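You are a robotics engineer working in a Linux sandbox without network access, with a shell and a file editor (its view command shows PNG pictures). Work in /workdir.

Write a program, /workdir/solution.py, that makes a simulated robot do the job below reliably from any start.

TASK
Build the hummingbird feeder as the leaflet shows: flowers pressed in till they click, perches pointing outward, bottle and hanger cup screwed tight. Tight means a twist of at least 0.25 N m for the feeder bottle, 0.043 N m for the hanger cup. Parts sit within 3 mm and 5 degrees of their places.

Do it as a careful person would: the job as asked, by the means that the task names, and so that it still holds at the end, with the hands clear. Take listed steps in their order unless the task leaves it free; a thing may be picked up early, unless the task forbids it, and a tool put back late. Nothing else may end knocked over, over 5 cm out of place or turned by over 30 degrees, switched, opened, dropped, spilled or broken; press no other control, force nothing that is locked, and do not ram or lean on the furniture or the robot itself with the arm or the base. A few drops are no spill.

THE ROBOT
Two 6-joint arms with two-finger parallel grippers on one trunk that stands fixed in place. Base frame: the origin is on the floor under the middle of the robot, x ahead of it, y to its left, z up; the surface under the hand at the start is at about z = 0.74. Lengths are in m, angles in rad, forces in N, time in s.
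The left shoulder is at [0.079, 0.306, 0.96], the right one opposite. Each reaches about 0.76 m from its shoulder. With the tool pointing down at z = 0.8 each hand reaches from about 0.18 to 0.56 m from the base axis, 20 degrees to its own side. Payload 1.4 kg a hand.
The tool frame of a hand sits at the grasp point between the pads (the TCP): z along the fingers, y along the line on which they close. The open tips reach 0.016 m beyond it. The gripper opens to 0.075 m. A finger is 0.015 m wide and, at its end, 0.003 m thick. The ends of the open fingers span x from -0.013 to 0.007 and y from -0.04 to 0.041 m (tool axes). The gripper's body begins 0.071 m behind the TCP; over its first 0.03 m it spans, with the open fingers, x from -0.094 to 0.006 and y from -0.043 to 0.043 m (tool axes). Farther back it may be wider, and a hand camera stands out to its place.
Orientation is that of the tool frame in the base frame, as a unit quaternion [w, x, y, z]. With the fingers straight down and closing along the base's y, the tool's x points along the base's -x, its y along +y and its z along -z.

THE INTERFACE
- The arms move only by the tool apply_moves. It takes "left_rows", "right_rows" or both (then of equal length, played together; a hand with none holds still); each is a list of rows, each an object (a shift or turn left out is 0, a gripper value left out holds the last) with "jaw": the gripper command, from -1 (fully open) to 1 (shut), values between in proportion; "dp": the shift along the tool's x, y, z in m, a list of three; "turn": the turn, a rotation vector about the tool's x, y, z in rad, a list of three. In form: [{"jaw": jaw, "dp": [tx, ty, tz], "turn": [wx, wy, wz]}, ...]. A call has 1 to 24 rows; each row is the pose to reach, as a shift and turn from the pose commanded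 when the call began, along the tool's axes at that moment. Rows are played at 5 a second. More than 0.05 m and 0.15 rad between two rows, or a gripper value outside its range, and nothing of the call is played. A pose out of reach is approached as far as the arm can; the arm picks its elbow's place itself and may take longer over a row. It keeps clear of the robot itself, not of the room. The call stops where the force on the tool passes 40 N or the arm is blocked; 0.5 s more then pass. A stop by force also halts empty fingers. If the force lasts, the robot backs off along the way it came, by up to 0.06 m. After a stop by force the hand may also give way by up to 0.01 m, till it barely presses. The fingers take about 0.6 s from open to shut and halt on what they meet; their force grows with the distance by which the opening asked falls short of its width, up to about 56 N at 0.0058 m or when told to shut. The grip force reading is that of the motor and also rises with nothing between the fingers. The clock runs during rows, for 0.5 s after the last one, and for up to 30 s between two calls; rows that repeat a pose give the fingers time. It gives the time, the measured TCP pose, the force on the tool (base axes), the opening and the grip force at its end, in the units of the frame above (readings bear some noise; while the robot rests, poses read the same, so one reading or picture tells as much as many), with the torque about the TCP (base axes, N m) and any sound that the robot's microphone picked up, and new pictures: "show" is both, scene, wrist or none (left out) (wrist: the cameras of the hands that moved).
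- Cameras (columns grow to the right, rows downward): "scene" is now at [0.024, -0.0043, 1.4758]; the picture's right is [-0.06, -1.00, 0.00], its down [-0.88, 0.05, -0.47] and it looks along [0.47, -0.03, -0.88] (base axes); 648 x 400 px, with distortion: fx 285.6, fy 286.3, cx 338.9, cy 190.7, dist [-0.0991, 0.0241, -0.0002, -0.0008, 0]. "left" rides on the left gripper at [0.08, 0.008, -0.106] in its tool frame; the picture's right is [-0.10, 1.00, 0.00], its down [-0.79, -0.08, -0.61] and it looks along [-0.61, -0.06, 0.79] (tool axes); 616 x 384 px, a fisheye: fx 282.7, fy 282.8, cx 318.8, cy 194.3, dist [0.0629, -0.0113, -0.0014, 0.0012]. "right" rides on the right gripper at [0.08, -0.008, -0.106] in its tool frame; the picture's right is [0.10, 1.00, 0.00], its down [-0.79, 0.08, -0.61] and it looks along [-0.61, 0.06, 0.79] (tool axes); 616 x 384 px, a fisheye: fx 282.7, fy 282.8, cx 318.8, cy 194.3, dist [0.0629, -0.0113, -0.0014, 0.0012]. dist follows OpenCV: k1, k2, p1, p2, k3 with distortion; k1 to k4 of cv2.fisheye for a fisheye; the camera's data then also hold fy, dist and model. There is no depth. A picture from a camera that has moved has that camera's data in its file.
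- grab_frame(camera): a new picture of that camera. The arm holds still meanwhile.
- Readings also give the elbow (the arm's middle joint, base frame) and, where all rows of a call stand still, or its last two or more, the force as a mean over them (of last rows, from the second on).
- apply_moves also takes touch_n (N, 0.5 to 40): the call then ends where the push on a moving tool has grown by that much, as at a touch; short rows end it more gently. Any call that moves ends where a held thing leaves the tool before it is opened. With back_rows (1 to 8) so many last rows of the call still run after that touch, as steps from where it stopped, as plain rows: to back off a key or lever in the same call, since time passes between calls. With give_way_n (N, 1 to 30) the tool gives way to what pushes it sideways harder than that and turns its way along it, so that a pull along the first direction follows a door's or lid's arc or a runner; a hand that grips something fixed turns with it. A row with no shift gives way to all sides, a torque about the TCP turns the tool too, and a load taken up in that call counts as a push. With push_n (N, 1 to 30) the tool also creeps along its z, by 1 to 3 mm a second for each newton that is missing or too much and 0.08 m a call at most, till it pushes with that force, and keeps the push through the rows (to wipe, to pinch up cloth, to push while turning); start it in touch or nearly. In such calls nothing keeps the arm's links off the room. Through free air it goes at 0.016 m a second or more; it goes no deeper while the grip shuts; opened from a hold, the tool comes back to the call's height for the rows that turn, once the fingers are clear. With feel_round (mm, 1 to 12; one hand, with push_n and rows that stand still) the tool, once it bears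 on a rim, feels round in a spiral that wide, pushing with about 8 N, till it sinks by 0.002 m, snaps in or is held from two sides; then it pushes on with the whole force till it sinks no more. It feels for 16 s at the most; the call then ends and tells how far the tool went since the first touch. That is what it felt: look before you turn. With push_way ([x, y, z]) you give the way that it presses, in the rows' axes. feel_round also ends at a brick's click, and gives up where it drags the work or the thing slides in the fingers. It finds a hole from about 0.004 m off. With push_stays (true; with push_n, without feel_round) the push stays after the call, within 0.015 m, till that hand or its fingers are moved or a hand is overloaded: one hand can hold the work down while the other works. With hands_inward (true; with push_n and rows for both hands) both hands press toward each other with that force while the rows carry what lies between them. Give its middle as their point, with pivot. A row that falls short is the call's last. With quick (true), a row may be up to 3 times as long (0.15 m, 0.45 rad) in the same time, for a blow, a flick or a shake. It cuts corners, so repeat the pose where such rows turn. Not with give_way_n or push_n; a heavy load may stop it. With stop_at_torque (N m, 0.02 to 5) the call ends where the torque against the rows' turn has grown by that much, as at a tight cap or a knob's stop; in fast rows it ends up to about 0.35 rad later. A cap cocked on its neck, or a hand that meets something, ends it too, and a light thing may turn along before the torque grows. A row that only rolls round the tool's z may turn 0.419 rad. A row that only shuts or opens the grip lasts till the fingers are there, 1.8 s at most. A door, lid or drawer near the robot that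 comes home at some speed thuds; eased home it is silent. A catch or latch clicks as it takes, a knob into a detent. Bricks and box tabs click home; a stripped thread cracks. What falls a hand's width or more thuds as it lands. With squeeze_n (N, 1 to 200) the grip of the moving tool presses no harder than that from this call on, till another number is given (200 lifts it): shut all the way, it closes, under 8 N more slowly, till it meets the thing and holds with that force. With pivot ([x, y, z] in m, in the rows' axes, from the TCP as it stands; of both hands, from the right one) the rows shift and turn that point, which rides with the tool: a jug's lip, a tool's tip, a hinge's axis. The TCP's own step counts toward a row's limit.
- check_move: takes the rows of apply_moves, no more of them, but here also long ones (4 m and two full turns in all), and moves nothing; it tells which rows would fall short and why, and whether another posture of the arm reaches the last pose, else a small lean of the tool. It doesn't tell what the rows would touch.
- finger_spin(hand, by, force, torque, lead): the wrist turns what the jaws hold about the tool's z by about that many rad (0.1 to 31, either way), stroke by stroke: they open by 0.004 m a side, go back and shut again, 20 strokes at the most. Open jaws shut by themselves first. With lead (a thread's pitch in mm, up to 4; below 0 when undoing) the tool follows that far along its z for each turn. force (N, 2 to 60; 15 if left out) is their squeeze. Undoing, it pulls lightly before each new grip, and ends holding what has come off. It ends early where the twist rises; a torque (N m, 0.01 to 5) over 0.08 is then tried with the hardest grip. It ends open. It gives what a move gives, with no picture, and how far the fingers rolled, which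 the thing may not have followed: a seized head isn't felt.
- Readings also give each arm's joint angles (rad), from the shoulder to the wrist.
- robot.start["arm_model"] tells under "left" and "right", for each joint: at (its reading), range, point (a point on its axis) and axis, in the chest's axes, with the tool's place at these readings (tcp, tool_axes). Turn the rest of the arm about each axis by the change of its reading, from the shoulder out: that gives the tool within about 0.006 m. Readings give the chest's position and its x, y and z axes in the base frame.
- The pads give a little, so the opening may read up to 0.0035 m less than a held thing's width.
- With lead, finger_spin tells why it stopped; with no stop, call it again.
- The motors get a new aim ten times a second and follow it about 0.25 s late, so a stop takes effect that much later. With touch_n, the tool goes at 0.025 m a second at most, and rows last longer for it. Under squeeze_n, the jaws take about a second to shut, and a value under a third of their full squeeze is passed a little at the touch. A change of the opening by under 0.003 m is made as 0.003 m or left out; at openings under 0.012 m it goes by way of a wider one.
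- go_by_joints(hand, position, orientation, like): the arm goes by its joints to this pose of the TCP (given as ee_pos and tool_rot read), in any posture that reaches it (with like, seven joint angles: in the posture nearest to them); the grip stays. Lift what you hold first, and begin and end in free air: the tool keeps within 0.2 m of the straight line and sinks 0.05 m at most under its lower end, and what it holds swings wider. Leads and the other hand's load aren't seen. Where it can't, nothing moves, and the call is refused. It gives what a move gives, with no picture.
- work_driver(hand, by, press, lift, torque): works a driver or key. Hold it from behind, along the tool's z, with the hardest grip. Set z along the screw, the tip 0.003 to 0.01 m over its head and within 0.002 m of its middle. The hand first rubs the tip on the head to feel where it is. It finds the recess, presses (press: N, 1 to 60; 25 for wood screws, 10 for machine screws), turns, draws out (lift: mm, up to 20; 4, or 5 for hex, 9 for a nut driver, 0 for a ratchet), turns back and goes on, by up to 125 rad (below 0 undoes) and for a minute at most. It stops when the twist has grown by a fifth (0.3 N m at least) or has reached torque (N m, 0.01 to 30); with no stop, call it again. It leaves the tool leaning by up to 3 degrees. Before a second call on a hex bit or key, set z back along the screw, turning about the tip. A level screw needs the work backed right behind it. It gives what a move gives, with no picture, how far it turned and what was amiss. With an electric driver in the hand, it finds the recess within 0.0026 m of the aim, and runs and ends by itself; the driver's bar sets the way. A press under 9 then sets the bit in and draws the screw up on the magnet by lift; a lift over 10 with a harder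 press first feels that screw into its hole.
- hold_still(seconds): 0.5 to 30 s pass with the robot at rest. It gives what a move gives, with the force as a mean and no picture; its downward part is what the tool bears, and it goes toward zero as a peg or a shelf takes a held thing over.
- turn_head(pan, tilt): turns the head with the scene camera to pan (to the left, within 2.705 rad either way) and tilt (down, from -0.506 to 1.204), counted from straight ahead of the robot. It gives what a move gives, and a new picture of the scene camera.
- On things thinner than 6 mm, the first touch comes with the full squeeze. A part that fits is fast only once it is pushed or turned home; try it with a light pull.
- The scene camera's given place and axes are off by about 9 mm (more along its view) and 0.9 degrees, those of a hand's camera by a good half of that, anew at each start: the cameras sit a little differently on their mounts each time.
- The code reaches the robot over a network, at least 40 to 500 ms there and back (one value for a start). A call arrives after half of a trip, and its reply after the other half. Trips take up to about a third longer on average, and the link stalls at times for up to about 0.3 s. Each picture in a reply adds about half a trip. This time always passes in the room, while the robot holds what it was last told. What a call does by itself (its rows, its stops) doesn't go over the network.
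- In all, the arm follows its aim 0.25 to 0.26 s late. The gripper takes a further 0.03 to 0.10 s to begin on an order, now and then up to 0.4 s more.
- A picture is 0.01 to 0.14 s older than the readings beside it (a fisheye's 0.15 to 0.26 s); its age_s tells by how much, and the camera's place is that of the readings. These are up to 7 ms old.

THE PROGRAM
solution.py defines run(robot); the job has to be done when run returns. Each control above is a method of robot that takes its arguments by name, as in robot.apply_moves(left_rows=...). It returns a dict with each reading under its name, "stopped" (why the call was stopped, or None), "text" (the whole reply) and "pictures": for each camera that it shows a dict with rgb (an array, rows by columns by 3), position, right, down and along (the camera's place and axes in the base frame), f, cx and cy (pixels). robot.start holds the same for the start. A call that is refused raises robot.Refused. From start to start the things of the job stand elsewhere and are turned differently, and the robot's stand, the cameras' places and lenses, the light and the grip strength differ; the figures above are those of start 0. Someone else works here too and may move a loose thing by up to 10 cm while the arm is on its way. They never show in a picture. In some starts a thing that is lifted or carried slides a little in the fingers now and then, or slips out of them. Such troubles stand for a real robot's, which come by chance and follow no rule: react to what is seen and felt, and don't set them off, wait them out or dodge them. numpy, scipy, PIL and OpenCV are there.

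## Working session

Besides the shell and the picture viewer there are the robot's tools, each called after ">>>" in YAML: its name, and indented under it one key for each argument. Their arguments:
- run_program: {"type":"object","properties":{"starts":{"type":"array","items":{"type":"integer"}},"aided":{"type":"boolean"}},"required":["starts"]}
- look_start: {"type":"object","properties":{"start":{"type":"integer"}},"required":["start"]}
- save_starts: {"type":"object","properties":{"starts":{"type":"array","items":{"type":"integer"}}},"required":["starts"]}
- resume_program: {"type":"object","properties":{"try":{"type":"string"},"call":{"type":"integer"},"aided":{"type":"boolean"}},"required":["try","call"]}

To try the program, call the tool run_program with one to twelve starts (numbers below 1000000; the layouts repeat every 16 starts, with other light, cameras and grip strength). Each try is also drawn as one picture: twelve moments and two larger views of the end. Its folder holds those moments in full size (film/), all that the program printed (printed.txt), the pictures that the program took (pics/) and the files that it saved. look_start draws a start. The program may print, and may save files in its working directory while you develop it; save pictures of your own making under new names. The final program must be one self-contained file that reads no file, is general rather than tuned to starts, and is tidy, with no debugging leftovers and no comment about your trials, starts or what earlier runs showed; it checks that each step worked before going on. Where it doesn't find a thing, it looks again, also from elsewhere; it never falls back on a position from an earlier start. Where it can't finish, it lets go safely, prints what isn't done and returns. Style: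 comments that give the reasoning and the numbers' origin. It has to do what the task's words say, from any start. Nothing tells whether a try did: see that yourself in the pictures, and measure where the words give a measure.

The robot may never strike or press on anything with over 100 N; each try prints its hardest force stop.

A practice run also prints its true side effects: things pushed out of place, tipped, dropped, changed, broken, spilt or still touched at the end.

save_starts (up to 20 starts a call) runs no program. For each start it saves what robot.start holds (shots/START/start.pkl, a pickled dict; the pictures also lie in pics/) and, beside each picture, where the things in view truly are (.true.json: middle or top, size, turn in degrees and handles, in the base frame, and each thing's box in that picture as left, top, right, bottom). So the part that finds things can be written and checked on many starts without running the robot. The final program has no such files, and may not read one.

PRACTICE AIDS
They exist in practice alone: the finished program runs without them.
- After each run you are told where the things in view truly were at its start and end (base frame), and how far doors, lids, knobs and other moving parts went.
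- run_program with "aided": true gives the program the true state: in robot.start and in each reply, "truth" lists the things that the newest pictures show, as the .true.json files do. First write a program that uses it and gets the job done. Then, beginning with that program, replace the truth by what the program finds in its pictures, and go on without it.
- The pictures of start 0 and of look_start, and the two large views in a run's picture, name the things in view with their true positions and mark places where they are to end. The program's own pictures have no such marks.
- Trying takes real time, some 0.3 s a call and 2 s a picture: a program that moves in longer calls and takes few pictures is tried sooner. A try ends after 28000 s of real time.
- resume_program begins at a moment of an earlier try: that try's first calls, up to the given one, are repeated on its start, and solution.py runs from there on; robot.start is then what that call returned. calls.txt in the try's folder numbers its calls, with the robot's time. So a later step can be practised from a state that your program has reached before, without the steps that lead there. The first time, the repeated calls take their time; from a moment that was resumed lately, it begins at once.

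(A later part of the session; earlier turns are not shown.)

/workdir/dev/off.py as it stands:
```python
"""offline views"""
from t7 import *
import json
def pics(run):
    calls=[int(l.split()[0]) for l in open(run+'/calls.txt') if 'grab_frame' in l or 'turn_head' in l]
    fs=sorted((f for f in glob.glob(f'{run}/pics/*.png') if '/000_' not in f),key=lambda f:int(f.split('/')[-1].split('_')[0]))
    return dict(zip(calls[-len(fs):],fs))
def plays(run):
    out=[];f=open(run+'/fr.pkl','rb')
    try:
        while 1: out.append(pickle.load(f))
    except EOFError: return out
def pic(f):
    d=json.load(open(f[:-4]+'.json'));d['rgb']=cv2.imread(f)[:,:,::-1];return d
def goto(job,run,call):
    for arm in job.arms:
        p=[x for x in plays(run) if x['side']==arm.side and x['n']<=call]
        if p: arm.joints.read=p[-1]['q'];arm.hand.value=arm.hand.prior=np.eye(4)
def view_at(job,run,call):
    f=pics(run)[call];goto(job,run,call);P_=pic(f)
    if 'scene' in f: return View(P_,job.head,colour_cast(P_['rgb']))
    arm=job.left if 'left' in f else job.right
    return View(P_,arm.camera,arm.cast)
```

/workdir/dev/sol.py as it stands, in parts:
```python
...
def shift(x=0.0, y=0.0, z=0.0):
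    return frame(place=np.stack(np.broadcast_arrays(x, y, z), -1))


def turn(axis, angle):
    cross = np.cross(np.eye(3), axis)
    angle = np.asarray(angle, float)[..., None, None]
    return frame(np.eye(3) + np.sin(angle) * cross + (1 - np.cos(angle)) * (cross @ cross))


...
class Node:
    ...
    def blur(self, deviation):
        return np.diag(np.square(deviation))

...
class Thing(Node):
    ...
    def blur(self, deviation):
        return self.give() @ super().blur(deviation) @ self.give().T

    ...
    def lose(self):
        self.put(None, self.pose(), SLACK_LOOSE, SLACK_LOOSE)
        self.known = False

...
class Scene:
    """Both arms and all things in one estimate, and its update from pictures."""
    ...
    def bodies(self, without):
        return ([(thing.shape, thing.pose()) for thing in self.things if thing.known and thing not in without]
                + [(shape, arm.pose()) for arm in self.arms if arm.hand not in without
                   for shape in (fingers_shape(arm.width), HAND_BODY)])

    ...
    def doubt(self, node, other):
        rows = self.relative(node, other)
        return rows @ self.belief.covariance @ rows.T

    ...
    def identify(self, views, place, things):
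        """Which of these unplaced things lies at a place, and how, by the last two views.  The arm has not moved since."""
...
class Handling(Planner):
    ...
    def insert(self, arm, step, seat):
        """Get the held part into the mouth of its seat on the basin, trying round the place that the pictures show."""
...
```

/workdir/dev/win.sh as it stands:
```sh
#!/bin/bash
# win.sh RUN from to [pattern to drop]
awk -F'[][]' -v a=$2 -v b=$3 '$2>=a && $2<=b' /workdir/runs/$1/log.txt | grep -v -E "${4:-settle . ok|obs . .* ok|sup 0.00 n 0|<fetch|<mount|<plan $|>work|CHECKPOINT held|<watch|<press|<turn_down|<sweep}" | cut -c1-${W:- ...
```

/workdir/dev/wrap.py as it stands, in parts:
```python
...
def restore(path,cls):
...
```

View /workdir/tmp/a.png

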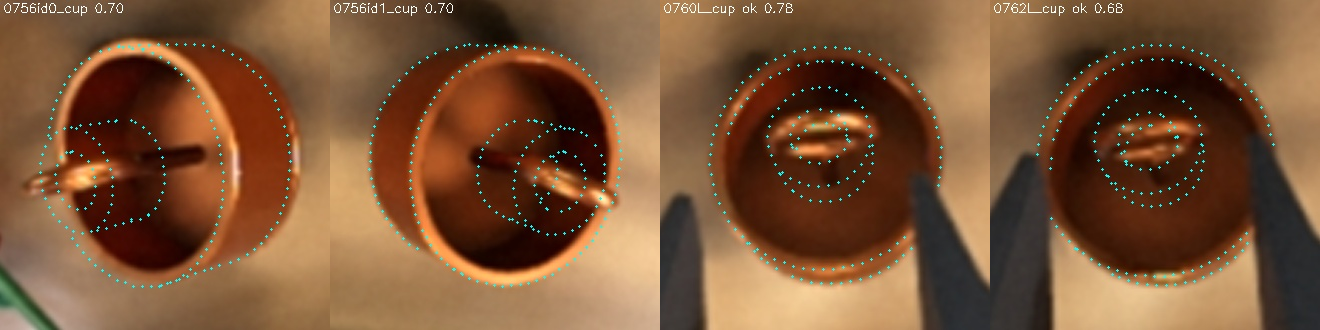

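```bash
cd /workdir/dev; cat t7.py; cat src/75_finder.py; ls ../runs/048_start83/ck; awk '$1>=746 && $1<=760' ../runs/048_start83/calls.txt | cut -c1-100
```

```text
from wrap import *
import wrap,glob,types
wrap.P=types.SimpleNamespace(n=0,t=0)
def why(job,th):
    g=th.kind.grips;print(nm(th),ps(th.pose()),'mid',th.middle())
    for arm in job.arms:
        poses=th.pose()@g.poses
        Q=arm.solve(np.concatenate([along(poses,[0,.012,BACK]),(shift(z=LIFT)@poses)[:,None]],1));lw=leeway(Q).min(-1);out=[]
        for k in np.flatnonzero(lw>-.0):
            op=min(g.widths[k]+.009,.075);c,r=arm_spheres(arm.joints.frames(Q[k]),op)
            cl=job.clearance(c,r,[th],.02).min();rf=from_refusal(arm,Q[k],op).min(-1)
            out.append((min(rf,cl),rf,cl,lw[k],k))
        for _,rf,cl,l,k in sorted(out,reverse=True)[:4]: print('  ',arm.side,'deck %.0f clear %.1f lee %.2f'%(rf*1e3,cl*1e3,l),gr(th,k),'tool z',poses[k][:3,2],'x',poses[k][:3,0])
if __name__=='__main__':
  for f in sys.argv[1:]:
    job=restore(f,Job);job.wary=.008;print(f,'edge',job.edge)
    for th in job.things[1:10]:
        if th.parent is None and th.known:
            t0=time.time();n=[sum(len(job.picks(a,th,*t)) for a in job.arms) for t in TIERS[:1]]
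            for t in TIERS[1:]:
                if n[-1]<2: n.append(sum(len(job.picks(a,th,*t)) for a in job.arms))
            if len(n)>1: print('%.1fs'%(time.time()-t0),[(round(p.cost,1),p.arm.side,gr(th,p.index),tw(to_twist(inverse(th.kind.grips.poses[p.index])@p.grip))) for p in job.all_picks([th])[:1]])
            print(nm(th),n,end='; ')
            if not sum(n): print();why(job,th)
    print()
# ---------------------------------------------------------------- finding the things

CELL = 3 * MM  # of maps of the table: about one pixel of the head camera


def peaks(values, xs, ys, z, width, least):
    """The places of a map's local maxima, highest first."""
    i, j = np.nonzero((values == ndimage.maximum_filter(values, width)) & (values > least))
    return np.c_[xs[i], ys[j], np.full(len(i), z)][np.argsort(-values[i, j])]


class Finder(Motion):
    """Calibration, and the search for things: coarsely from the head, then closely from the hands."""

    def overview(self):
        self.park(*self.arms)
        picture = self.robot.grab_frame(camera="scene")["pictures"]["scene"]
        return View(picture, self.head, colour_cast(picture["rgb"]))

    def overviews(self):
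        """Ever more views of the table, for as long as something is missing."""
        yield self.overview()
        for y in (-0.1, -0.3, -0.5, 0.1, 0.3):
            for x in (self.edge + 0.06, self.edge + 0.22):
                point = np.array([x, y, TABLE])
                with suppress(Failed):
                    yield self.look(self.nearer(point), point, distance=0.27, height=0.09)

    def nearer(self, point):
        """The arm on that side; the other one makes room."""
        arm = self.left if point[1] > 0 else self.right
        self.make_room(arm, point)
        return arm

    def map_table(self, view):
        """Where the leaflets stand (they are far less red than wood), and where the table begins."""
        xs = np.arange(0.14, 0.95, 0.004)
        a = chroma(view.from_above(xs, WALL_YS, TABLE))[0] - view.cast[0]
        paper = np.cumsum((a < 0.1) & (a > -0.2) & (xs[:, None] > 0.4), 0)
        span = 20
        step = paper[2 * span:] - 2 * paper[span:-span] + paper[:-2 * span]
        step[np.cumsum(np.cumsum(step > 0.6 * span, 0) > 0, 0) > span] = 0  # the nearest step counts
        feet = np.where(step.max(0) > 0.6 * span, xs[span:-span][step.argmax(0)], 9.0)
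        self.wall = ndimage.minimum_filter1d(ndimage.median_filter(feet, 3), 3)
        # The floor can have the table's colour, so the edge is counted from the leaflets, which stand 0.335 m behind it.
        self.edge = min(np.median(self.wall[abs(WALL_YS) < 0.35]), 0.75) - 0.335

    def calibrate(self):
        """Both hands look at the basin from many sides, which shows the errors of their joints and cameras."""
        for view in self.overviews():
            if view.camera is self.head:
                self.map_table(view)
                overview = view
            self.basin.stand(shift(0.45), 0.2)
            if self.observe(view, self.basin, ANYWHERE):
                break
        else:
            raise Failed("the basin is nowhere to be seen")
        for arm in self.arms:
            ways, found, fingers = [], 0, 0
            self.park(self.other(arm))
            while (found < 5 or fingers < 3) and len(ways) < 11:
                arm.jaw = 0.02 if len(ways) % 3 == 1 and fingers < 3 else FULL_OPENING
                view = self.look(arm, self.basin.middle(), ways, 0.2, 0.09 if found < 2 else 0.07)
                ways.append(unit(self.basin.middle() - view.pose[:3, 3]))
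                if fingers < 3:
                    fingers += self.see_fingers(arm, view)
                found += self.observe(view, self.basin)
            if found < 3 or not fingers:
                raise Failed(f"the {arm.side} camera does not make out the basin and its own fingers")
        overview.pose = self.head.pose()
        self.map_table(overview)
        self.wary = 0.008

    def uncovered(self, view, xs, ys, plane, things):
        """The cells of a map of the table that lie before the leaflets and that none of these things hides."""
        points = [apply(thing.pose(), thing.shape.skin(3 * MM)[0]) for thing in things if thing.known]
        covered = cv2.dilate(stamp(view.onto_plane(np.vstack(points), plane), xs, ys), np.ones((3, 3), np.uint8))
        return (1 - covered) * (xs[:, None] < np.interp(ys, WALL_YS, self.wall) - 0.008)

    def patches(self, view, kind):
        """Places where a view shows a kind's colour that no known thing explains, strongest first."""
        xs, ys = np.arange(self.edge - 0.05, 0.8, CELL), np.arange(-0.68, 0.5, CELL)
        plane, blur = TABLE + min(kind.shape.radius / 2, 0.02), min(kind.shape.radius / 2, 0.025) / CELL
        free = cv2.erode(self.uncovered(view, xs, ys, plane, self.parts), np.ones((3, 3), np.uint8))
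        like = ndimage.gaussian_filter(likeness(kind.colour, view.from_above(xs, ys, plane), view.cast) * free, blur)
        return peaks(like, xs, ys, plane, int(3 * blur), 0.07)

    def outlines(self, view, kind):
        """Places where a view shows a board's outline, best first.  Its colour alone is too like the table's."""
        xs, ys, plane = np.arange(self.edge - 0.1, self.edge + 0.4, CELL), np.arange(-0.68, 0.5, CELL), TABLE + 0.008
        slopes = np.array(np.gradient(ndimage.gaussian_filter(likeness(BOARD, view.from_above(xs, ys, plane), view.cast), 1.2)))
        slopes = slopes * self.uncovered(view, xs, ys, plane, self.things) / np.maximum(np.hypot(*slopes), 0.12)
        steps, best = np.arange(-45, 46) * CELL, 0
        grid = np.stack(np.broadcast_arrays(steps[:, None], steps, 0), -1)
        for pose in turn(Z, circle(45, np.pi)):
            rim = np.gradient(ramp((abs(grid @ pose[:3, :2]) - kind.shape.vertices.max(0)[:2]).max(-1), CELL, -CELL))
            match = sum(cv2.filter2D(slope, -1, kernel, borderType=cv2.BORDER_CONSTANT) for slope, kernel in zip(slopes, rim))
            best = np.maximum(best, match / np.hypot(*rim).sum())
        return peaks(best * (xs[:, None] > self.edge + 0.06), xs, ys, plane, 25, 0.45)  # the table's edge is no board

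    def inspect(self, place, things):
        """Close views of a place, and which of the things they show."""
        arm, kind = self.nearer(place), things[0].kind
        views, ways = [], []
        for _ in range(3):
            # Parts may lie all over a board, so no clear line of sight to its middle is asked for.
            distance, without = (0.27, self.things) if kind.colour == BOARD else (0.17, ())
            views.append(self.look(arm, place, ways, distance, 0.07, without))
            ways.append(unit(place - views[-1].pose[:3, 3]))
            self.recheck(views[-1], place)
            if len(views) == 1 and kind.colour != BOARD:
                near = [spot for spot in self.patches(views[0], kind) if np.linalg.norm(spot - place) < 0.05]
                if not near:
                    return
                place = min(near, key=lambda spot: np.linalg.norm(spot - place))
            if len(views) > 1 and self.identify(views, place, things):
                return

    def recheck(self, view, place):
        """Known things next to a place steady the camera's pose."""
        for part in self.parts:
            if part.known and part.parent is None and np.linalg.norm(part.middle() - place) < 0.1 + part.shape.radius:
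                self.observe(view, part, 0)

    def forget_moved(self, view):
        """Loose parts whose colour is gone from their place in the head camera's view count as unknown."""
        if not self.observe(view, self.basin) and not self.observe(view, self.basin, ANYWHERE):
            self.basin.stand(self.basin.pose(), 0.03)
        for thing in self.parts[1:]:
            if thing.known and thing.parent is None:
                points = apply(inverse(view.pose) @ thing.pose(), thing.shape.skin(3 * MM)[0])
                in_sight = view.onto_plane(apply(view.pose, points), DECK[3])[:, 0].min() > DECK[0]
                if in_sight and likeness(thing.kind.colour, view.sample(view.project(points)[None]), view.cast).mean() < 0.12:
                    thing.known = False

    def follow_up(self, view, things, find, tries):
        """Inspect the likeliest places in a view for as long as one of these like-coloured things is missing."""
        tried = []
        while len(tried) < tries and not all(thing.known for thing in things):
            missing = [thing for thing in things if not thing.known]
            ranked = [(rank, place) for kind in dict.fromkeys(thing.kind for thing in missing) for rank, place in enumerate(find(view, kind))
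                      if all(np.linalg.norm(place - old) > 0.6 * kind.shape.radius for old in tried)]
            if not ranked:
                return
            tried.append(min(ranked, key=lambda entry: entry[0])[1])
            with suppress(Failed):
                self.inspect(tried[-1], missing)

    def search(self):
        """Check the head camera's view for changes, and find the things whose place is not known."""
        for view in self.overviews():
            if view.camera is self.head:
                self.forget_moved(view)
            for colour in (RED, COPPER, YELLOW, GREEN):
                self.follow_up(view, [part for part in self.parts if part.kind.colour == colour], self.patches, 6)
            if view.camera is self.head:
                self.follow_up(view, self.boards, self.outlines, 5)
            if all(part.known for part in self.parts):
                return
1009.pkl
1116.pkl
1128.pkl
182.pkl
196.pkl
228.pkl
273.pkl
291.pkl
304.pkl
321.pkl
335.pkl
352.pkl
374.pkl
394.pkl
407.pkl
48.pkl
484.pkl
500.pkl
562.pkl
583.pkl
610.pkl
611.pkl
619.pkl
714.pkl
730.pkl
767.pkl
812.pkl
967.pkl
975.pkl
986.pkl
746 1303.2 s check_move
747 1306.4 s apply_moves
748 1309.2 s apply_moves
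749 1309.3 s grab_frame
750 1309.8 s check_move
751 1312.6 s apply_moves
752 1315.3 s apply_moves
753 1315.4 s grab_frame
754 1316.0 s check_move
755 1320.6 s apply_moves
756 1320.7 s grab_frame
757 1336.3 s apply_moves
758 1336.5 s check_move
759 1339.9 s apply_moves
760 1340.0 s grab_frame
```

```bash
mkdir -p /workdir/tmp/m && cd /workdir/tmp/m && cat > ../z1.py <<'E'
import sys; sys.path.insert(0,'/workdir/dev')
from off import *
run='/workdir/runs/048_start83'
job=restore(run+'/ck/767.pkl',Job)
job.left.held=None; job.cup.lose()
vs=[]
for c in (753,756):
    v=view_at(job,run,c); v.pose=v.camera.pose(); vs.append(v)
sh=CUP.shape
print(sh.centre)
pose=None
import types
best=[]
_j=Scene.judge
def j(s,*a):
    r=_j(s,*a);best.append(r);return r
Scene.judge=j
th=job.identify(vs,np.array([.427,.109,.76]),[job.cup])
for sc,p in sorted(best,key=lambda e:-e[0])[:8]: print(round(sc,2),ps(p))
p=job.cup.pose()
for z in (23,28):
  for a in (0,45,90,135):
    st=p@shift(z=z*MM)@turn(Z,a*DEG)@turn(X,np.pi)@shift(z=-z*MM)
    sc,q=_j(job,vs,sh,st,False);print(z,a,round(sc,2),ps(q))
E
OMP_NUM_THREADS=1 python3 ../z1.py; grep -n "def match_poses" -A48 /workdir/dev/src/30_vision.py
```

```text
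[0.    0.    0.029]
0.71 (402.2 121.5 40.1 | yaw 103.5 tilt 137.4)
0.69 (402.1 121.6 40.1 | yaw 101.5 tilt 137.1)
0.69 (402.4 121.5 40.1 | yaw 91.8 tilt 137.7)
0.69 (402.0 121.6 39.9 | yaw 112.4 tilt 136.5)
0.69 (401.8 121.4 40.7 | yaw 116.4 tilt 137.4)
0.69 (402.3 121.6 39.9 | yaw 102.7 tilt 137.1)
0.68 (402.2 121.5 40.2 | yaw 90.6 tilt 137.3)
0.67 (401.7 121.5 40.9 | yaw 113.4 tilt 137.6)
23 0 0.61 (432.8 115.6 6.8 | yaw 99.9 tilt 43.7)
23 45 0.83 (432.7 117.5 6.9 | yaw 78.4 tilt 42.9)
23 90 0.61 (432.6 115.7 7.1 | yaw 28.0 tilt 43.8)
23 135 0.59 (432.4 115.2 6.8 | yaw -29.1 tilt 43.1)
28 0 0.76 (432.6 117.6 6.6 | yaw 102.9 tilt 42.2)
28 45 0.68 (433.1 120.1 5.5 | yaw 75.0 tilt 41.6)
28 90 0.69 (432.9 118.2 6.2 | yaw 27.7 tilt 42.0)
28 135 0.61 (432.3 115.3 6.9 | yaw -30.1 tilt 43.1)
213:def match_poses(views, points, colours, turns, around, reach, heights, count, hide):
214-    """Poses of a body on the table that best explain the colour patches near a place, best first.
215-
216-    Each turn's silhouette is drawn on a level plane and slid over the picture of that plane, by FFT.
217-    hide: points of other known things, whose patches are blanked.
218-    """
219-    centre = (points.min(0) + points.max(0)) / 2
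220-    radius = np.linalg.norm(points - centre, axis=1).max()
221-    cell = match_cell(radius)
222-    size = fft.next_fast_len(int(2 * (1.15 * radius + reach) / cell) + 4, True)
223-    steps = (np.arange(size) - size // 2) * cell
224-    plane = TABLE + min(radius / 2, 0.02)
225-    # A band-pass makes the score rest on outlines, so that it bears gaps and touching neighbours.
226-    wave = np.hypot(*np.meshgrid(fft.fftfreq(size), fft.rfftfreq(size), indexing="ij")) * 2 * np.pi
227-    band = (np.exp(-(0.5 * wave) ** 2) * (1 - 0.9 * np.exp(-(3 * wave) ** 2))).astype(np.float32)
228-    patches = []
229-    for view in views:
230-        patch = view.from_above(around[0] + steps, around[1] + steps, plane)
231-        free = 1 - stamp(view.onto_plane(hide, plane), around[0] + steps, around[1] + steps)
232-        patches.append({c: fft.rfft2((likeness(c, patch, view.cast) * free).astype(np.float32))
233-                        for c in np.unique(colours)})
234-    found = []
235-    slide = fft.fftfreq(size) * size * cell
236-    too_far = np.hypot(slide[:, None], slide) > reach
237-    for some in np.array_split(turns, len(turns) * max(len(points), size * size) // 400000 + 1):
238-        cloud = apply(some, points - centre)
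239-        middle = np.c_[np.tile(around[:2], (len(some), 1)), TABLE - cloud[..., 2].min(1)]
240-        cloud += middle[:, None]
241-        total = np.zeros((len(heights), len(some), size, size), np.float32)
242-        for view, patch in zip(views, patches):
243-            order = np.argsort(cloud[..., 2], axis=1) if len(patch) > 1 else np.arange(len(points))[None]
244-            cells = np.round((view.onto_plane(cloud, plane) - around[:2]) / cell).astype(int) + size // 2
245-            cells = np.take_along_axis(np.clip(cells, 0, size - 1), order[..., None], 1)
246-            drawn = np.zeros((len(some), size, size), np.uint8)
247-            drawn[np.arange(len(some))[:, None], cells[..., 0], cells[..., 1]] = colours[order]
248-            spectra = {c: fft.rfft2((drawn == c).astype(np.float32)) for c in patch}
249-            score = fft.irfft2(sum(spectra[c].conj() * band * patch[c] for c in patch), (size, size))
250-            score /= np.sqrt(sum(abs(s) ** 2 * band for s in spectra.values()).sum((1, 2)))[:, None, None]
251-            spot = np.r_[around[:2], plane]
252-            for k, height in enumerate(heights):
253-                parallax = (view.onto_plane(spot + height * Z, plane) - spot[:2]) / cell
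254-                total[k] += np.roll(score, -np.round(parallax).astype(int), (1, 2))
255-        total[:, :, too_far] = -np.inf
256-        flat = np.moveaxis(total, 0, 1).reshape(len(some), -1)
257-        k, i, j = np.unravel_index(flat.argmax(1), (len(heights), size, size))
258-        poses = frame(place=middle + np.c_[slide[i], slide[j], np.take(heights, k)]) @ some @ shift(*-centre)
259-        found += zip(flat.max(1), poses)
260-    best = []
261-    for _, pose in sorted(found, key=lambda entry: -entry[0]):
```

```bash
cd /workdir/dev; W=200 sh win.sh 048_start98 655 745 'settle . ok|obs . basin|<fetch|CHECKPOINT' | head -70; python3 ov.py 048:98 660-716
```

```text
[656] obs L bottle NO sup 0.23 0.28 0.29 0.16 0.32 0.23 0.28 0.26 0.25 0.22 0.18 0.28 0.22 0.26 n 150 rel [0.0 0.0 0.0 mm 0.0 0.0 0.0 deg] own 0.0 0.8s
[656] obs R bottle NO sup 0.31 0.37 n 92 rel [0.0 0.0 0.0 mm 0.0 0.0 0.0 deg] own 0.0 0.1s
[656] <watch 1/2 in base (-2.8 1.3 55.4 | yaw 60.2 tilt 0.3) sd [9.3 9.1 1.1 mm 4.6 4.6 0.2 deg] F -0.9
[660] obs L bottle NO sup 0.25 0.27 0.28 0.12 0.33 0.25 0.24 0.28 0.27 0.23 0.21 0.28 0.24 0.28 n 149 rel [0.0 0.0 0.0 mm 0.0 0.0 0.0 deg] own 0.0 0.8s
[660] obs R bottle ok sup 0.21 0.36 n 106 rel [-3.4 -5.1 0.1 mm -2.5 1.7 0.0 deg] own 6.1 0.1s
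[660] <watch 2/2 in base (-0.2 -4.2 55.5 | yaw 60.1 tilt 3.5) sd [3.9 2.3 0.8 mm 1.3 2.1 0.1 deg] F -0.9
[663] obs L bottle NO sup 0.23 0.27 0.25 0.21 0.21 0.21 0.29 0.28 0.30 0.21 0.27 0.29 0.23 0.26 n 139 rel [0.0 0.0 0.0 mm 0.0 0.0 0.0 deg] own 0.0 0.8s
[663] obs R bottle ok sup 0.41 0.42 n 108 rel [-1.1 0.1 0.1 mm 0.1 0.6 0.0 deg] own 1.2 0.1s
[663] <watch 2/2 in base (0.3 -0.3 44.8 | yaw 59.8 tilt 0.5) sd [3.0 1.7 0.7 mm 1.0 1.7 0.1 deg] F -0.9
[666] settle l NO 3 [0.1 0.4 -3.2 mm 0.0 -0.5 0.2 deg] -> [0.5 0.6 -2.1 mm 0.1 -0.5 0.1 deg]
[668] <press [-0. -0. -4.] z 158.0 F [-0.5, 0.5, 0.4] w 54.5
[668] <plunge aim [ 0.   0.  22.8] at [-0.9 -0.6 20.6] mouth 15.8 F [-0.5  0.5  0.4]
[670] obs L bottle NO sup 0.30 0.28 0.23 0.15 0.23 0.16 0.29 0.27 0.29 0.23 0.24 0.28 0.26 0.27 n 144 rel [0.0 0.0 0.0 mm 0.0 0.0 0.0 deg] own 0.0 0.9s
[670] obs R bottle ok sup 0.40 0.41 n 111 rel [-0.7 0.2 0.0 mm 0.1 0.4 0.0 deg] own 0.7 0.1s
[670] <watch 2/2 in base (-0.1 -0.8 44.3 | yaw 60.0 tilt 0.0) sd [2.6 1.5 0.6 mm 0.8 1.5 0.1 deg] F 0.4
[672] <load 1.7
[675] obs L bottle NO sup 0.27 0.26 0.23 0.16 0.25 0.17 0.28 0.29 0.26 0.19 0.26 0.28 0.27 0.25 n 136 rel [0.0 0.0 0.0 mm 0.0 0.0 0.0 deg] own 0.0 1.4s
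[675] obs R bottle ok sup 0.41 0.41 n 112 rel [-0.3 0.1 0.0 mm 0.1 0.2 0.0 deg] own 0.3 0.1s
[675] <watch 2/2 in base (-0.1 -0.0 44.7 | yaw 60.0 tilt 0.2) sd [2.3 1.3 0.6 mm 0.7 1.3 0.1 deg] F -1.3
[678] settle l NO 3 [1.1 0.1 -3.1 mm -0.0 -0.2 0.0 deg] -> [0.8 0.1 -2.9 mm -0.0 -0.3 0.0 deg]
[679] >take_aim left lag [  1.  27.  34. -46.  -3.   2.] F [0.5 2.  7.5]
[681] <press [-0. -0. -4.] z 158.8 F [-0.4, 0.1, 2.4] w 54.5
[681] <plunge aim [ 0.4  0.9 22.8] at [-1.3 -0.2 21.4] mouth 15.8 F [-0.4  0.1  2.4]
[683] obs L bottle NO sup 0.26 0.26 0.25 0.18 0.26 0.26 0.29 0.26 0.26 0.20 0.27 0.30 0.28 0.30 n 137 rel [0.0 0.0 0.0 mm 0.0 0.0 0.0 deg] own 0.0 1.9s
[683] obs R bottle ok sup 0.38 0.36 n 116 rel [-0.1 0.1 -0.0 mm 0.1 0.1 0.0 deg] own 0.2 0.3s
[683] <watch 2/2 in base (-0.3 -0.0 44.4 | yaw 60.1 tilt 0.1) sd [2.1 1.2 0.6 mm 0.7 1.2 0.1 deg] F 2.4
[685] <load 2.7
[688] obs L bottle NO sup 0.28 0.28 0.22 0.17 0.24 0.19 0.33 0.25 0.27 0.20 0.28 0.29 0.27 0.26 n 139 rel [0.0 0.0 0.0 mm 0.0 0.0 0.0 deg] own 0.0 1.3s
[688] obs R bottle ok sup 0.37 0.37 n 113 rel [-0.0 0.0 0.1 mm 0.0 0.1 -0.0 deg] own 0.1 0.1s
[688] <watch 2/2 in base (-0.9 -0.3 44.1 | yaw 60.2 tilt 0.1) sd [2.0 1.1 0.6 mm 0.6 1.1 0.2 deg] F 0.5
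[691] settle l NO 3 [2.1 -1.0 -2.5 mm -0.0 -0.1 -0.2 deg] -> [2.0 -0.6 -2.6 mm -0.0 -0.2 -0.0 deg]
[692] >take_aim left lag [  5.  26.  36. -50.  -7.   5.] F [0.1 1.2 7.3]
[694] <press [-0. -0. -4.] z 158.8 F [0.9, 0.3, 1.5] w 54.5
[694] <plunge aim [ 1.   1.1 22.8] at [-2.6  1.3 21.3] mouth 15.8 F [0.9 0.3 1.5]
[696] obs L bottle NO sup 0.24 0.28 0.20 0.15 0.26 0.17 0.30 0.29 0.25 0.19 0.29 0.29 0.27 0.28 n 140 rel [0.0 0.0 0.0 mm 0.0 0.0 0.0 deg] own 0.0 0.8s
[696] obs R bottle ok sup 0.41 0.39 n 111 rel [-0.1 0.0 0.0 mm 0.0 0.1 0.0 deg] own 0.1 0.2s
[696] <watch 2/2 in base (-0.5 1.0 44.5 | yaw 59.9 tilt 0.2) sd [1.8 1.0 0.5 mm 0.6 1.1 0.1 deg] F 1.5
[698] <load 1.7
[701] obs L bottle NO sup 0.25 0.24 0.22 0.13 0.26 0.20 0.28 0.24 0.24 0.15 0.28 0.31 0.24 0.26 n 138 rel [0.0 0.0 0.0 mm 0.0 0.0 0.0 deg] own 0.0 0.9s
[701] obs R bottle ok sup 0.38 0.38 n 115 rel [-0.0 -0.0 0.0 mm 0.0 0.0 0.0 deg] own 0.0 0.1s
[701] <watch 2/2 in base (-0.3 1.2 44.9 | yaw 59.9 tilt 0.2) sd [1.7 1.0 0.5 mm 0.6 1.0 0.1 deg] F 1.6
[704] settle l NO 3 [1.0 -1.6 -3.2 mm -0.1 -0.2 0.1 deg] -> [1.0 -1.3 -3.0 mm -0.1 -0.2 0.1 deg]
[705] >take_aim left lag [  6.  27.  36. -47.  -9.   8.] F [0.1 1.  8.3]
[707] <press [-0. -0. -4.] z 158.8 F [-1.6, -0.7, 0.8] w 54.5
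[707] <plunge aim [ 1.5  1.3 22.8] at [-1.9  1.8 21.4] mouth 15.8 F [-1.6 -0.7  0.8]
[709] obs L bottle NO sup 0.24 0.27 0.22 0.13 0.24 0.20 0.27 0.25 0.26 0.16 0.27 0.28 0.26 0.25 n 139 rel [0.0 0.0 0.0 mm 0.0 0.0 0.0 deg] own 0.0 0.8s
[709] obs R bottle ok sup 0.37 0.38 n 113 rel [-0.1 0.0 -0.0 mm 0.0 0.1 0.0 deg] own 0.1 0.1s
[709] <watch 2/2 in base (-0.4 1.0 44.6 | yaw 59.9 tilt 0.2) sd [1.6 0.9 0.5 mm 0.5 1.0 0.1 deg] F 0.8
[711] <load 1.2
[711] FAILED the right arm finds no place to look from
[713] obs L bottle NO sup 0.24 0.26 0.20 0.20 0.26 0.20 0.28 0.22 0.25 0.22 0.25 0.30 0.24 0.32 n 139 rel [0.0 0.0 0.0 mm 0.0 0.0 0.0 deg] own 0.0 0.8s
[713] <watch 1/1 in base (-0.3 0.6 44.8 | yaw 60.0 tilt 0.3) sd [1.6 0.9 0.5 mm 0.5 1.0 0.1 deg] F 0.9
[716] settle l NO 3 [1.5 -1.3 -3.2 mm -0.2 -0.2 -0.0 deg] -> [1.5 -0.9 -3.0 mm -0.1 -0.2 -0.0 deg]
[717] >take_aim left lag [  4.  27.  36. -50. -10.   6.] F [-0.7  0.7  7.9]
[719] <press [-0. -0. -4.] z 159.1 F [0.6, -0.3, 2.7] w 54.5
[719] <plunge aim [ 1.5  1.3 22.8] at [-2.1  1.5 21.6] mouth 15.8 F [ 0.6 -0.3  2.7]
[720] obs L bottle NO sup 0.23 0.27 0.20 0.18 0.29 0.18 0.27 0.22 0.27 0.22 0.29 0.31 0.25 0.27 n 140 rel [0.0 0.0 0.0 mm 0.0 0.0 0.0 deg] own 0.0 0.8s
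[720] <watch 1/1 in base (-0.3 0.5 44.6 | yaw 60.1 tilt 0.3) sd [1.6 0.9 0.5 mm 0.5 1.0 0.1 deg] F 2.7
[722] <load 0.9
[724] obs L bottle NO sup 0.24 0.27 0.22 0.13 0.27 0.19 0.28 0.28 0.26 0.19 0.26 0.29 0.24 0.28 n 138 rel [0.0 0.0 0.0 mm 0.0 0.0 0.0 deg] own 0.0 1.2s
[724] <watch 1/1 in base (-0.0 0.6 45.0 | yaw 60.0 tilt 0.2) sd [1.6 0.9 0.5 mm 0.5 1.0 0.1 deg] F 0.1
[727] settle l NO 3 [1.3 -1.0 -3.4 mm -0.2 -0.1 -0.0 deg] -> [1.2 -1.0 -3.1 mm -0.2 -0.1 -0.0 deg]
[728] >take_aim left lag [  5.  34.  24. -39.  -9.   5.] F [-0.2  1.2  6.2]
[730] <press [-0. -0. -4.] z 158.8 F [0.7, 0.1, 2.7] w 54.5
[730] <plunge aim [ 1.5  1.3 22.8] at [-2.1  1.1 21.3] mouth 15.8 F [0.7 0.1 2.7]
[731] obs L bottle NO sup 0.23 0.25 0.21 0.17 0.28 0.20 0.23 0.22 0.27 0.23 0.30 0.30 0.25 0.27 n 139 rel [0.0 0.0 0.0 mm 0.0 0.0 0.0 deg] own 0.0 0.7s
[731] <watch 1/1 in base (-0.1 0.6 44.6 | yaw 60.0 tilt 0.3) sd [1.6 0.9 0.5 mm 0.5 1.0 0.1 deg] F 2.7
[733] <load 1.8
[735] obs L bottle NO sup 0.24 0.29 0.20 0.16 0.24 0.22 0.26 0.24 0.26 0.21 0.26 0.29 0.24 0.26 n 139 rel [0.0 0.0 0.0 mm 0.0 0.0 0.0 deg] own 0.0 0.8s
[735] <watch 1/1 in base (-0.2 -0.1 44.9 | yaw 60.0 tilt 0.2) sd [1.6 0.9 0.5 mm 0.5 1.0 0.1 deg] F 0.2
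29
```

View /workdir/tmp/a.png

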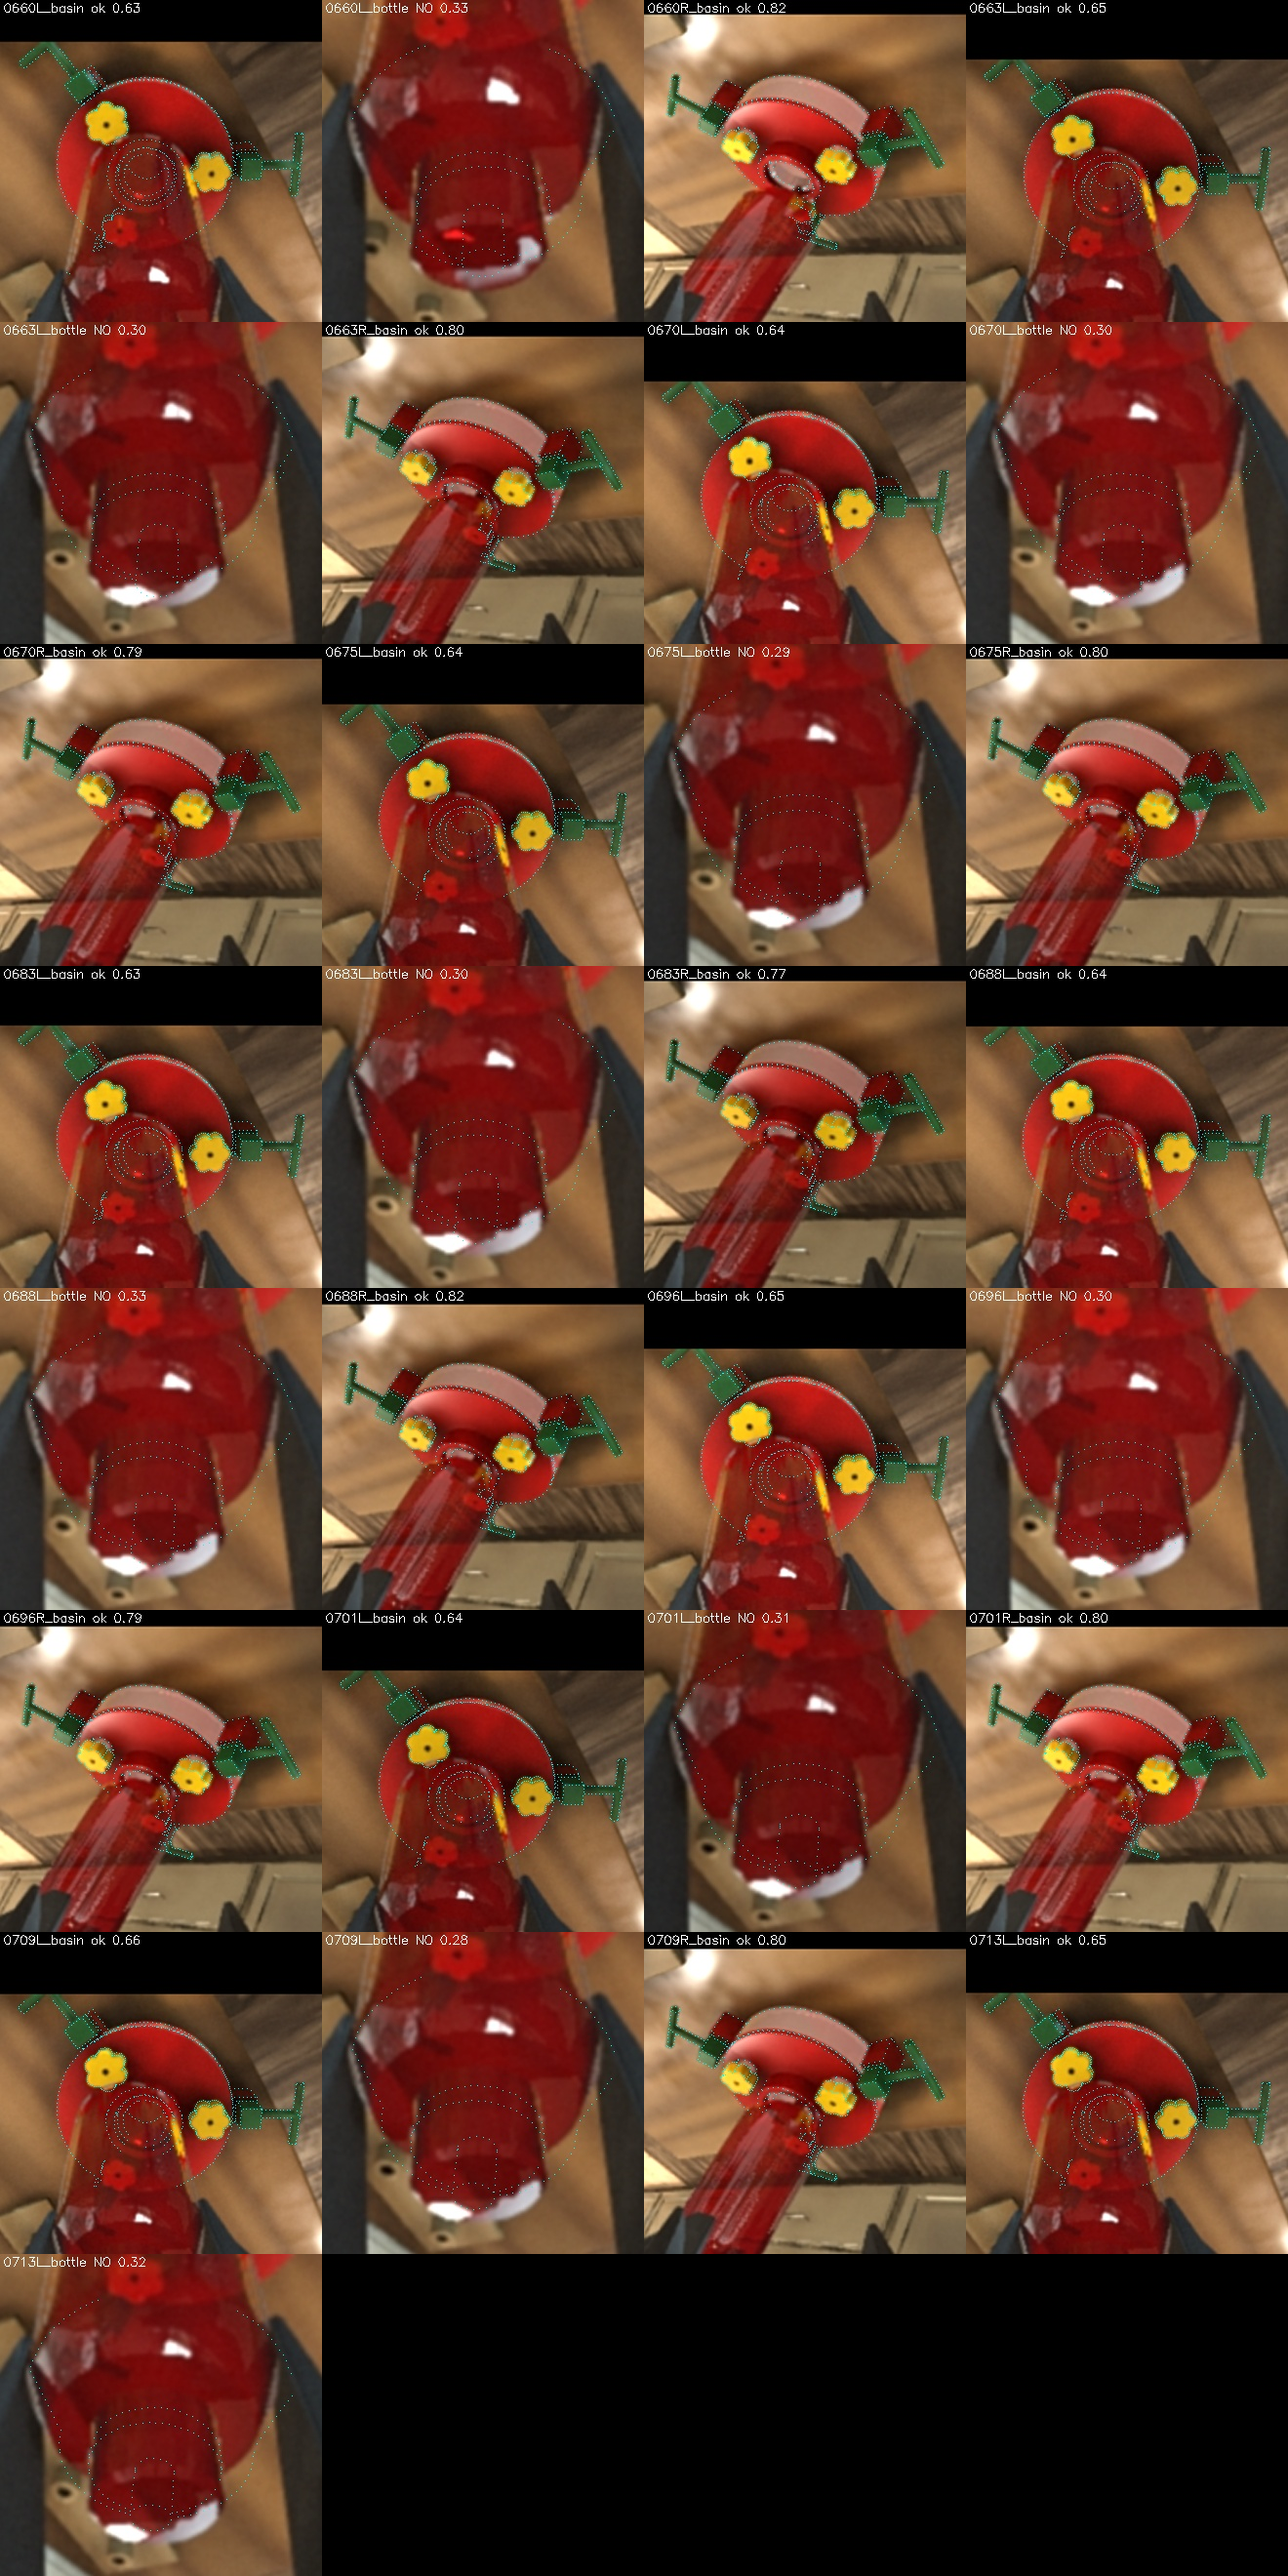

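```bash
cd /workdir/dev; grep -n "def bottle_shape" -A10 src/20_shapes.py; grep -E "IDENT.*bottle|>grasp.*bottle|>hand_over" ../runs/048_start98/log.txt | cut -c1-200; grep -n "bottle" ../runs/048_start98/printed.txt | head; cat zoom.py; python3 zoom.py 048:98 200 60 480 260 4 660
```

```text
162:def bottle_shape(neck=12.6, neck_top=19.3, shoulder=22.5, belly=27.7, belly0=29, belly1=117.5, crown=18.5,
163-                 crown_top=132, cap=12.3, cap_top=136, stud=3.6, top=147):
164-    wall = [(neck, 0), (neck, neck_top), (shoulder, neck_top + 0.1), *((belly, z) for z in np.linspace(belly0, belly1, 5)), (crown, crown_top)]
165-    return Shape([(lathe(wall, 64), TINTED), (lathe([(cap, crown_top + 0.01), (cap, cap_top), (stud, cap_top), (stud, top)], 20), RED)])
166-
167-
168-def cup_shape(boss=9.4, bore=5.2, under=12.9, outer=22.6, inner=20.3, rim=32.8, eye=8.6, eye_z=47, wire=1.6):
169-    wall = [(bore, 9), (bore, 0), (boss, 0), (boss, under), (outer, under), (outer, rim), (inner, rim), (inner, under + 2)]
170-    hoop = lathe([(eye + wire * np.cos(a), wire * np.sin(a)) for a in circle(6)], 14, hollow=True)
171-    return Shape([(lathe(wall, 24), COPPER), (rod((0, 0, under), (0, 0, eye_z - eye), wire), COPPER),
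172-                  (placed(hoop, shift(z=eye_z) @ turn(X, np.pi / 2)), COPPER)])
[71] IDENT at [ 0.444 -0.203] -> bottle(492.7 -257.8 37.3 | yaw 161.8 tilt 91.2) [0.57 0.56 0.55 0.53 0.53 0.43] 7.0s
[145] IDENT at [ 0.445 -0.236] -> bottleB(452.1 -236.3 -0.5 | yaw -102.4 tilt 0.0) [0.75 0.75 0.75 0.75 0.64 0.64] 18.0s
[506] >hand_over right k58 w13 at [-0.666  0.    40.949] z [ 0.259  0.    -0.966] at (414.5 -109.4 147.4 | yaw 126.5 tilt 178.3)
[560] >hand_over right k58 w13 at [-0.666  0.    40.949] z [ 0.259  0.    -0.966] at (415.3 -7.9 91.7 | yaw -50.1 tilt 125.9)
[608] >grasp right bottle (494.2 -257.0 38.7 | yaw 161.7 tilt 91.4) k504 w55 at [  4.636   0.    106.758] z [-0.966  0.     0.259] open 71 tilt 14 c 1.5
[621] >hand_over right k566 w55 at [ -0.   -0.  112.8] z [ 0.  0. -1.] at (415.0 -104.8 143.3 | yaw 137.8 tilt 123.9)
[851] IDENT at [0.372 0.358] -> bottle(299.8 321.5 30.8 | yaw 32.6 tilt 91.7) [0.66 0.62 0.62 0.62 0.61 0.61] 3.0s
[851] >grasp left bottle (299.8 321.5 30.8 | yaw 32.6 tilt 91.7) k344 w55 at [ 4.8  0.  80. ] z [-1.  0. -0.] open 71 tilt 2 c 1.5
[867] >hand_over left k91 w55 at [-0.    -4.636 43.242] z [ 0.     0.966 -0.259] at (324.3 -121.0 105.0 | yaw 16.9 tilt 127.2)
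[888] >hand_over right k490 w55 at [ -0.    0.  112.8] z [ 0.  0. -1.] at (415.0 -4.4 86.2 | yaw 149.0 tilt 141.5)
[1055] >hand_over right k265 w45 at [-0.  -0.  32.8] z [ 0.  0. -1.] at (411.8 -106.3 86.5 | yaw 148.7 tilt 141.2)
4:Trying again: the bottle does not go into its seat.
import sys,glob,cv2,numpy as np
# zoom.py RUN x0 y0 x1 y1 scale call...
run=glob.glob('/workdir/runs/'+sys.argv[1].replace(':','_start')+('' if ':' in sys.argv[1] else '_*'))[0]
x0,y0,x1,y1,z=map(float,sys.argv[2:7]);ims=[]
calls=[int(l.split()[0]) for l in open(run+'/calls.txt') if 'grab_frame' in l or 'turn_head' in l]
fs=sorted((f for f in glob.glob(f'{run}/pics/*.png') if '/000_' not in f),key=lambda f:int(f.split('/')[-1].split('_')[0]));calls=calls[-len(fs):]
for c in sys.argv[7:]:
    f=[f for k,f in zip(calls,fs) if k>=int(c)][0]
    im=cv2.imread(f)[int(y0):int(y1),int(x0):int(x1)];im=(255*(im/255.)**.6).astype(np.uint8)
    im=cv2.resize(im,None,fx=z,fy=z,interpolation=cv2.INTER_CUBIC);cv2.putText(im,c,(3,12),0,.45,(255,255,255),1);ims.append(im)
cv2.imwrite('/workdir/tmp/a.png',np.hstack(ims))
```

View /workdir/tmp/a.png

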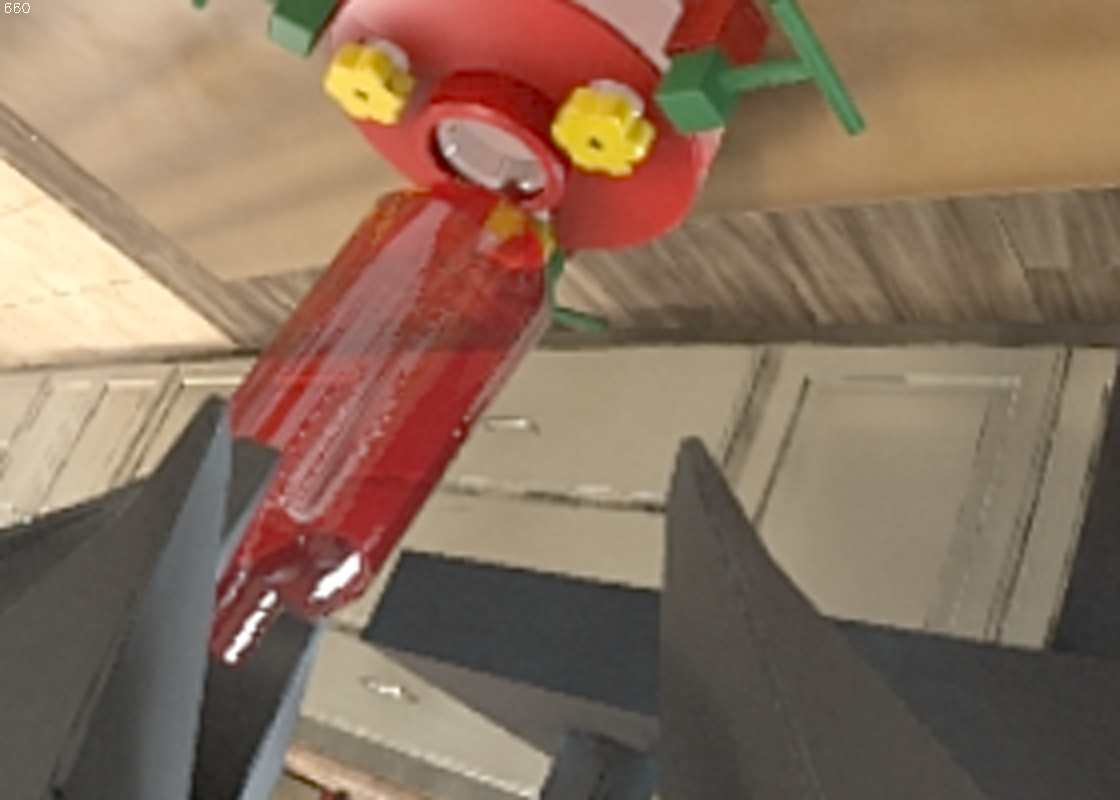

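```bash
cd /workdir/tmp/m && cat > ../z2.py <<'E'
import sys; sys.path.insert(0,'/workdir/dev')
from off import *
import re
def twin(kind):
    z={BOTTLE:73.3,CUP:23}[kind]*MM
    return shift(z=z)@turn(X,np.pi)@shift(z=-z)
for run in sys.argv[1:]:
    run='/workdir/runs/'+run
    L=open(run+'/log.txt').read().split('\n');out=[]
    pp=pics(run)
    for l in L:
        m=re.match(r'\[(\d+)\] CHECKPOINT (held|screw) (bottle|cup)',l)
        if not m: continue
        n=int(m[1]);job=restore(f'{run}/ck/{n}.pkl',Job);th=job.bottle if m[3]=='bottle' else job.cup
        arm=job.left if job.left.held is th else job.right if job.right.held is th else None
        calls=[c for c in pp if c<=n][-(1 if m[2]=='held' else 2):]
        if m[2]=='held': calls=[c for c in pp if c<=n][-3:]
        pose0=th.pose();rel=th.value;s=''
        for c in calls:
            v=view_at(job,run,c);v.pose=v.camera.pose()
            if m[2]=='held' and c!=calls[-1]: pose=shift(z=-LIFT)@pose0 if 0 else None
            else: pose=th.pose() if arm else pose0
            if pose is None: continue
            others=job.bodies([th]);pr=job.doubt(th,v.camera)+th.blur(SLACK_HELD)
            a=max(Fit(v,[(th.shape,np.eye(4))],others,pose,pr,r).support for r in (NARROW,WIDE))
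            b=max(Fit(v,[(th.shape,np.eye(4))],others,pose@twin(th.kind),pr,r).support for r in (NARROW,WIDE))
            s+=' %s%.2f/%.2f'%(pp[c].split('_')[-1][0],a,b)
        out.append(f'{m[2][0]}{m[3][0]}{n}:{s}')
    print(run[-12:],' | '.join(out),flush=True)
E
(OMP_NUM_THREADS=1 python3 ../z2.py $(ls ../../runs | grep '^048_start' | head -6) > z2a.txt 2>&1 &) ; OMP_NUM_THREADS=1 python3 ../z2.py $(ls ../../runs | grep '^048_start' | tail -n +7) > z2b.txt 2>&1; sleep 5; cat z2a.txt z2b.txt
```

```text
048_start106 hb465: l0.64/0.58 | sb515: r0.61/0.25 l0.69/0.57 | hc634: r0.66/0.46 | sc685: l0.77/0.73 r0.61/0.37
048_start122 hb445: l0.65/0.50 | sb495: r0.73/0.25 l0.57/0.55 | hc609: r0.71/0.52 | sc660: l0.77/0.75 r0.69/0.40
/048_start83 hb583: l0.55/0.29 | sb619: r0.23/0.24 r0.58/0.25 | hc730: r0.80/0.43 | hc767: l0.73/0.69 | hc986: r0.63/0.63 | sc1009: r0.70/0.66 l0.63/0.38
/048_start86 hb540: l0.60/0.46 | sb586: r0.68/0.25 l0.87/0.79 | hc720: r0.73/0.54 | hc803: l0.79/0.65 | sc854: r0.81/0.72 l0.63/0.38
/048_start89 hb443: l0.61/0.53 | sb477: r0.62/0.24 r0.57/0.24 | hc588: r0.73/0.42 | sc664: r0.62/0.64 l0.58/0.36
/048_start91 hb466: r0.53/0.26 | sb566: l0.57/0.27 r0.70/0.55 | hc676: r0.69/0.52 | sc730: l0.66/0.63 r0.53/0.43
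/048_start92 hb610: r0.47/0.41 | sb665: l0.54/0.18 r0.66/0.57 | hc782: r0.63/0.43 | sc829: l0.78/0.67 r0.38/0.25
/048_start93 hb524: r0.41/0.25 | sb575: l0.57/0.33 r0.41/0.37 | hc679: r0.74/0.55 | sc730: l0.65/0.62 r0.54/0.45
/048_start94 hb577: r0.49/0.51 | sb627: l0.53/0.22 r0.75/0.62 | hc760: r0.73/0.49 | hc813: l0.67/0.59 | sc840: l0.61/0.56 r0.42/0.37
/048_start95 hb638: r0.48/0.37 | sb688: l0.62/0.23 r0.58/0.57 | hc836: r0.73/0.50 | sc886: l0.75/0.68 r0.48/0.46
/048_start96 
/048_start98 hb621: r0.22/0.50 | hb867: l0.48/0.29 | sb941: l0.61/0.26 r0.63/0.54 | hc1055: r0.74/0.52 | hc1140: l0.70/0.73 | sc1156: l0.63/0.58 l0.72/0.63
```

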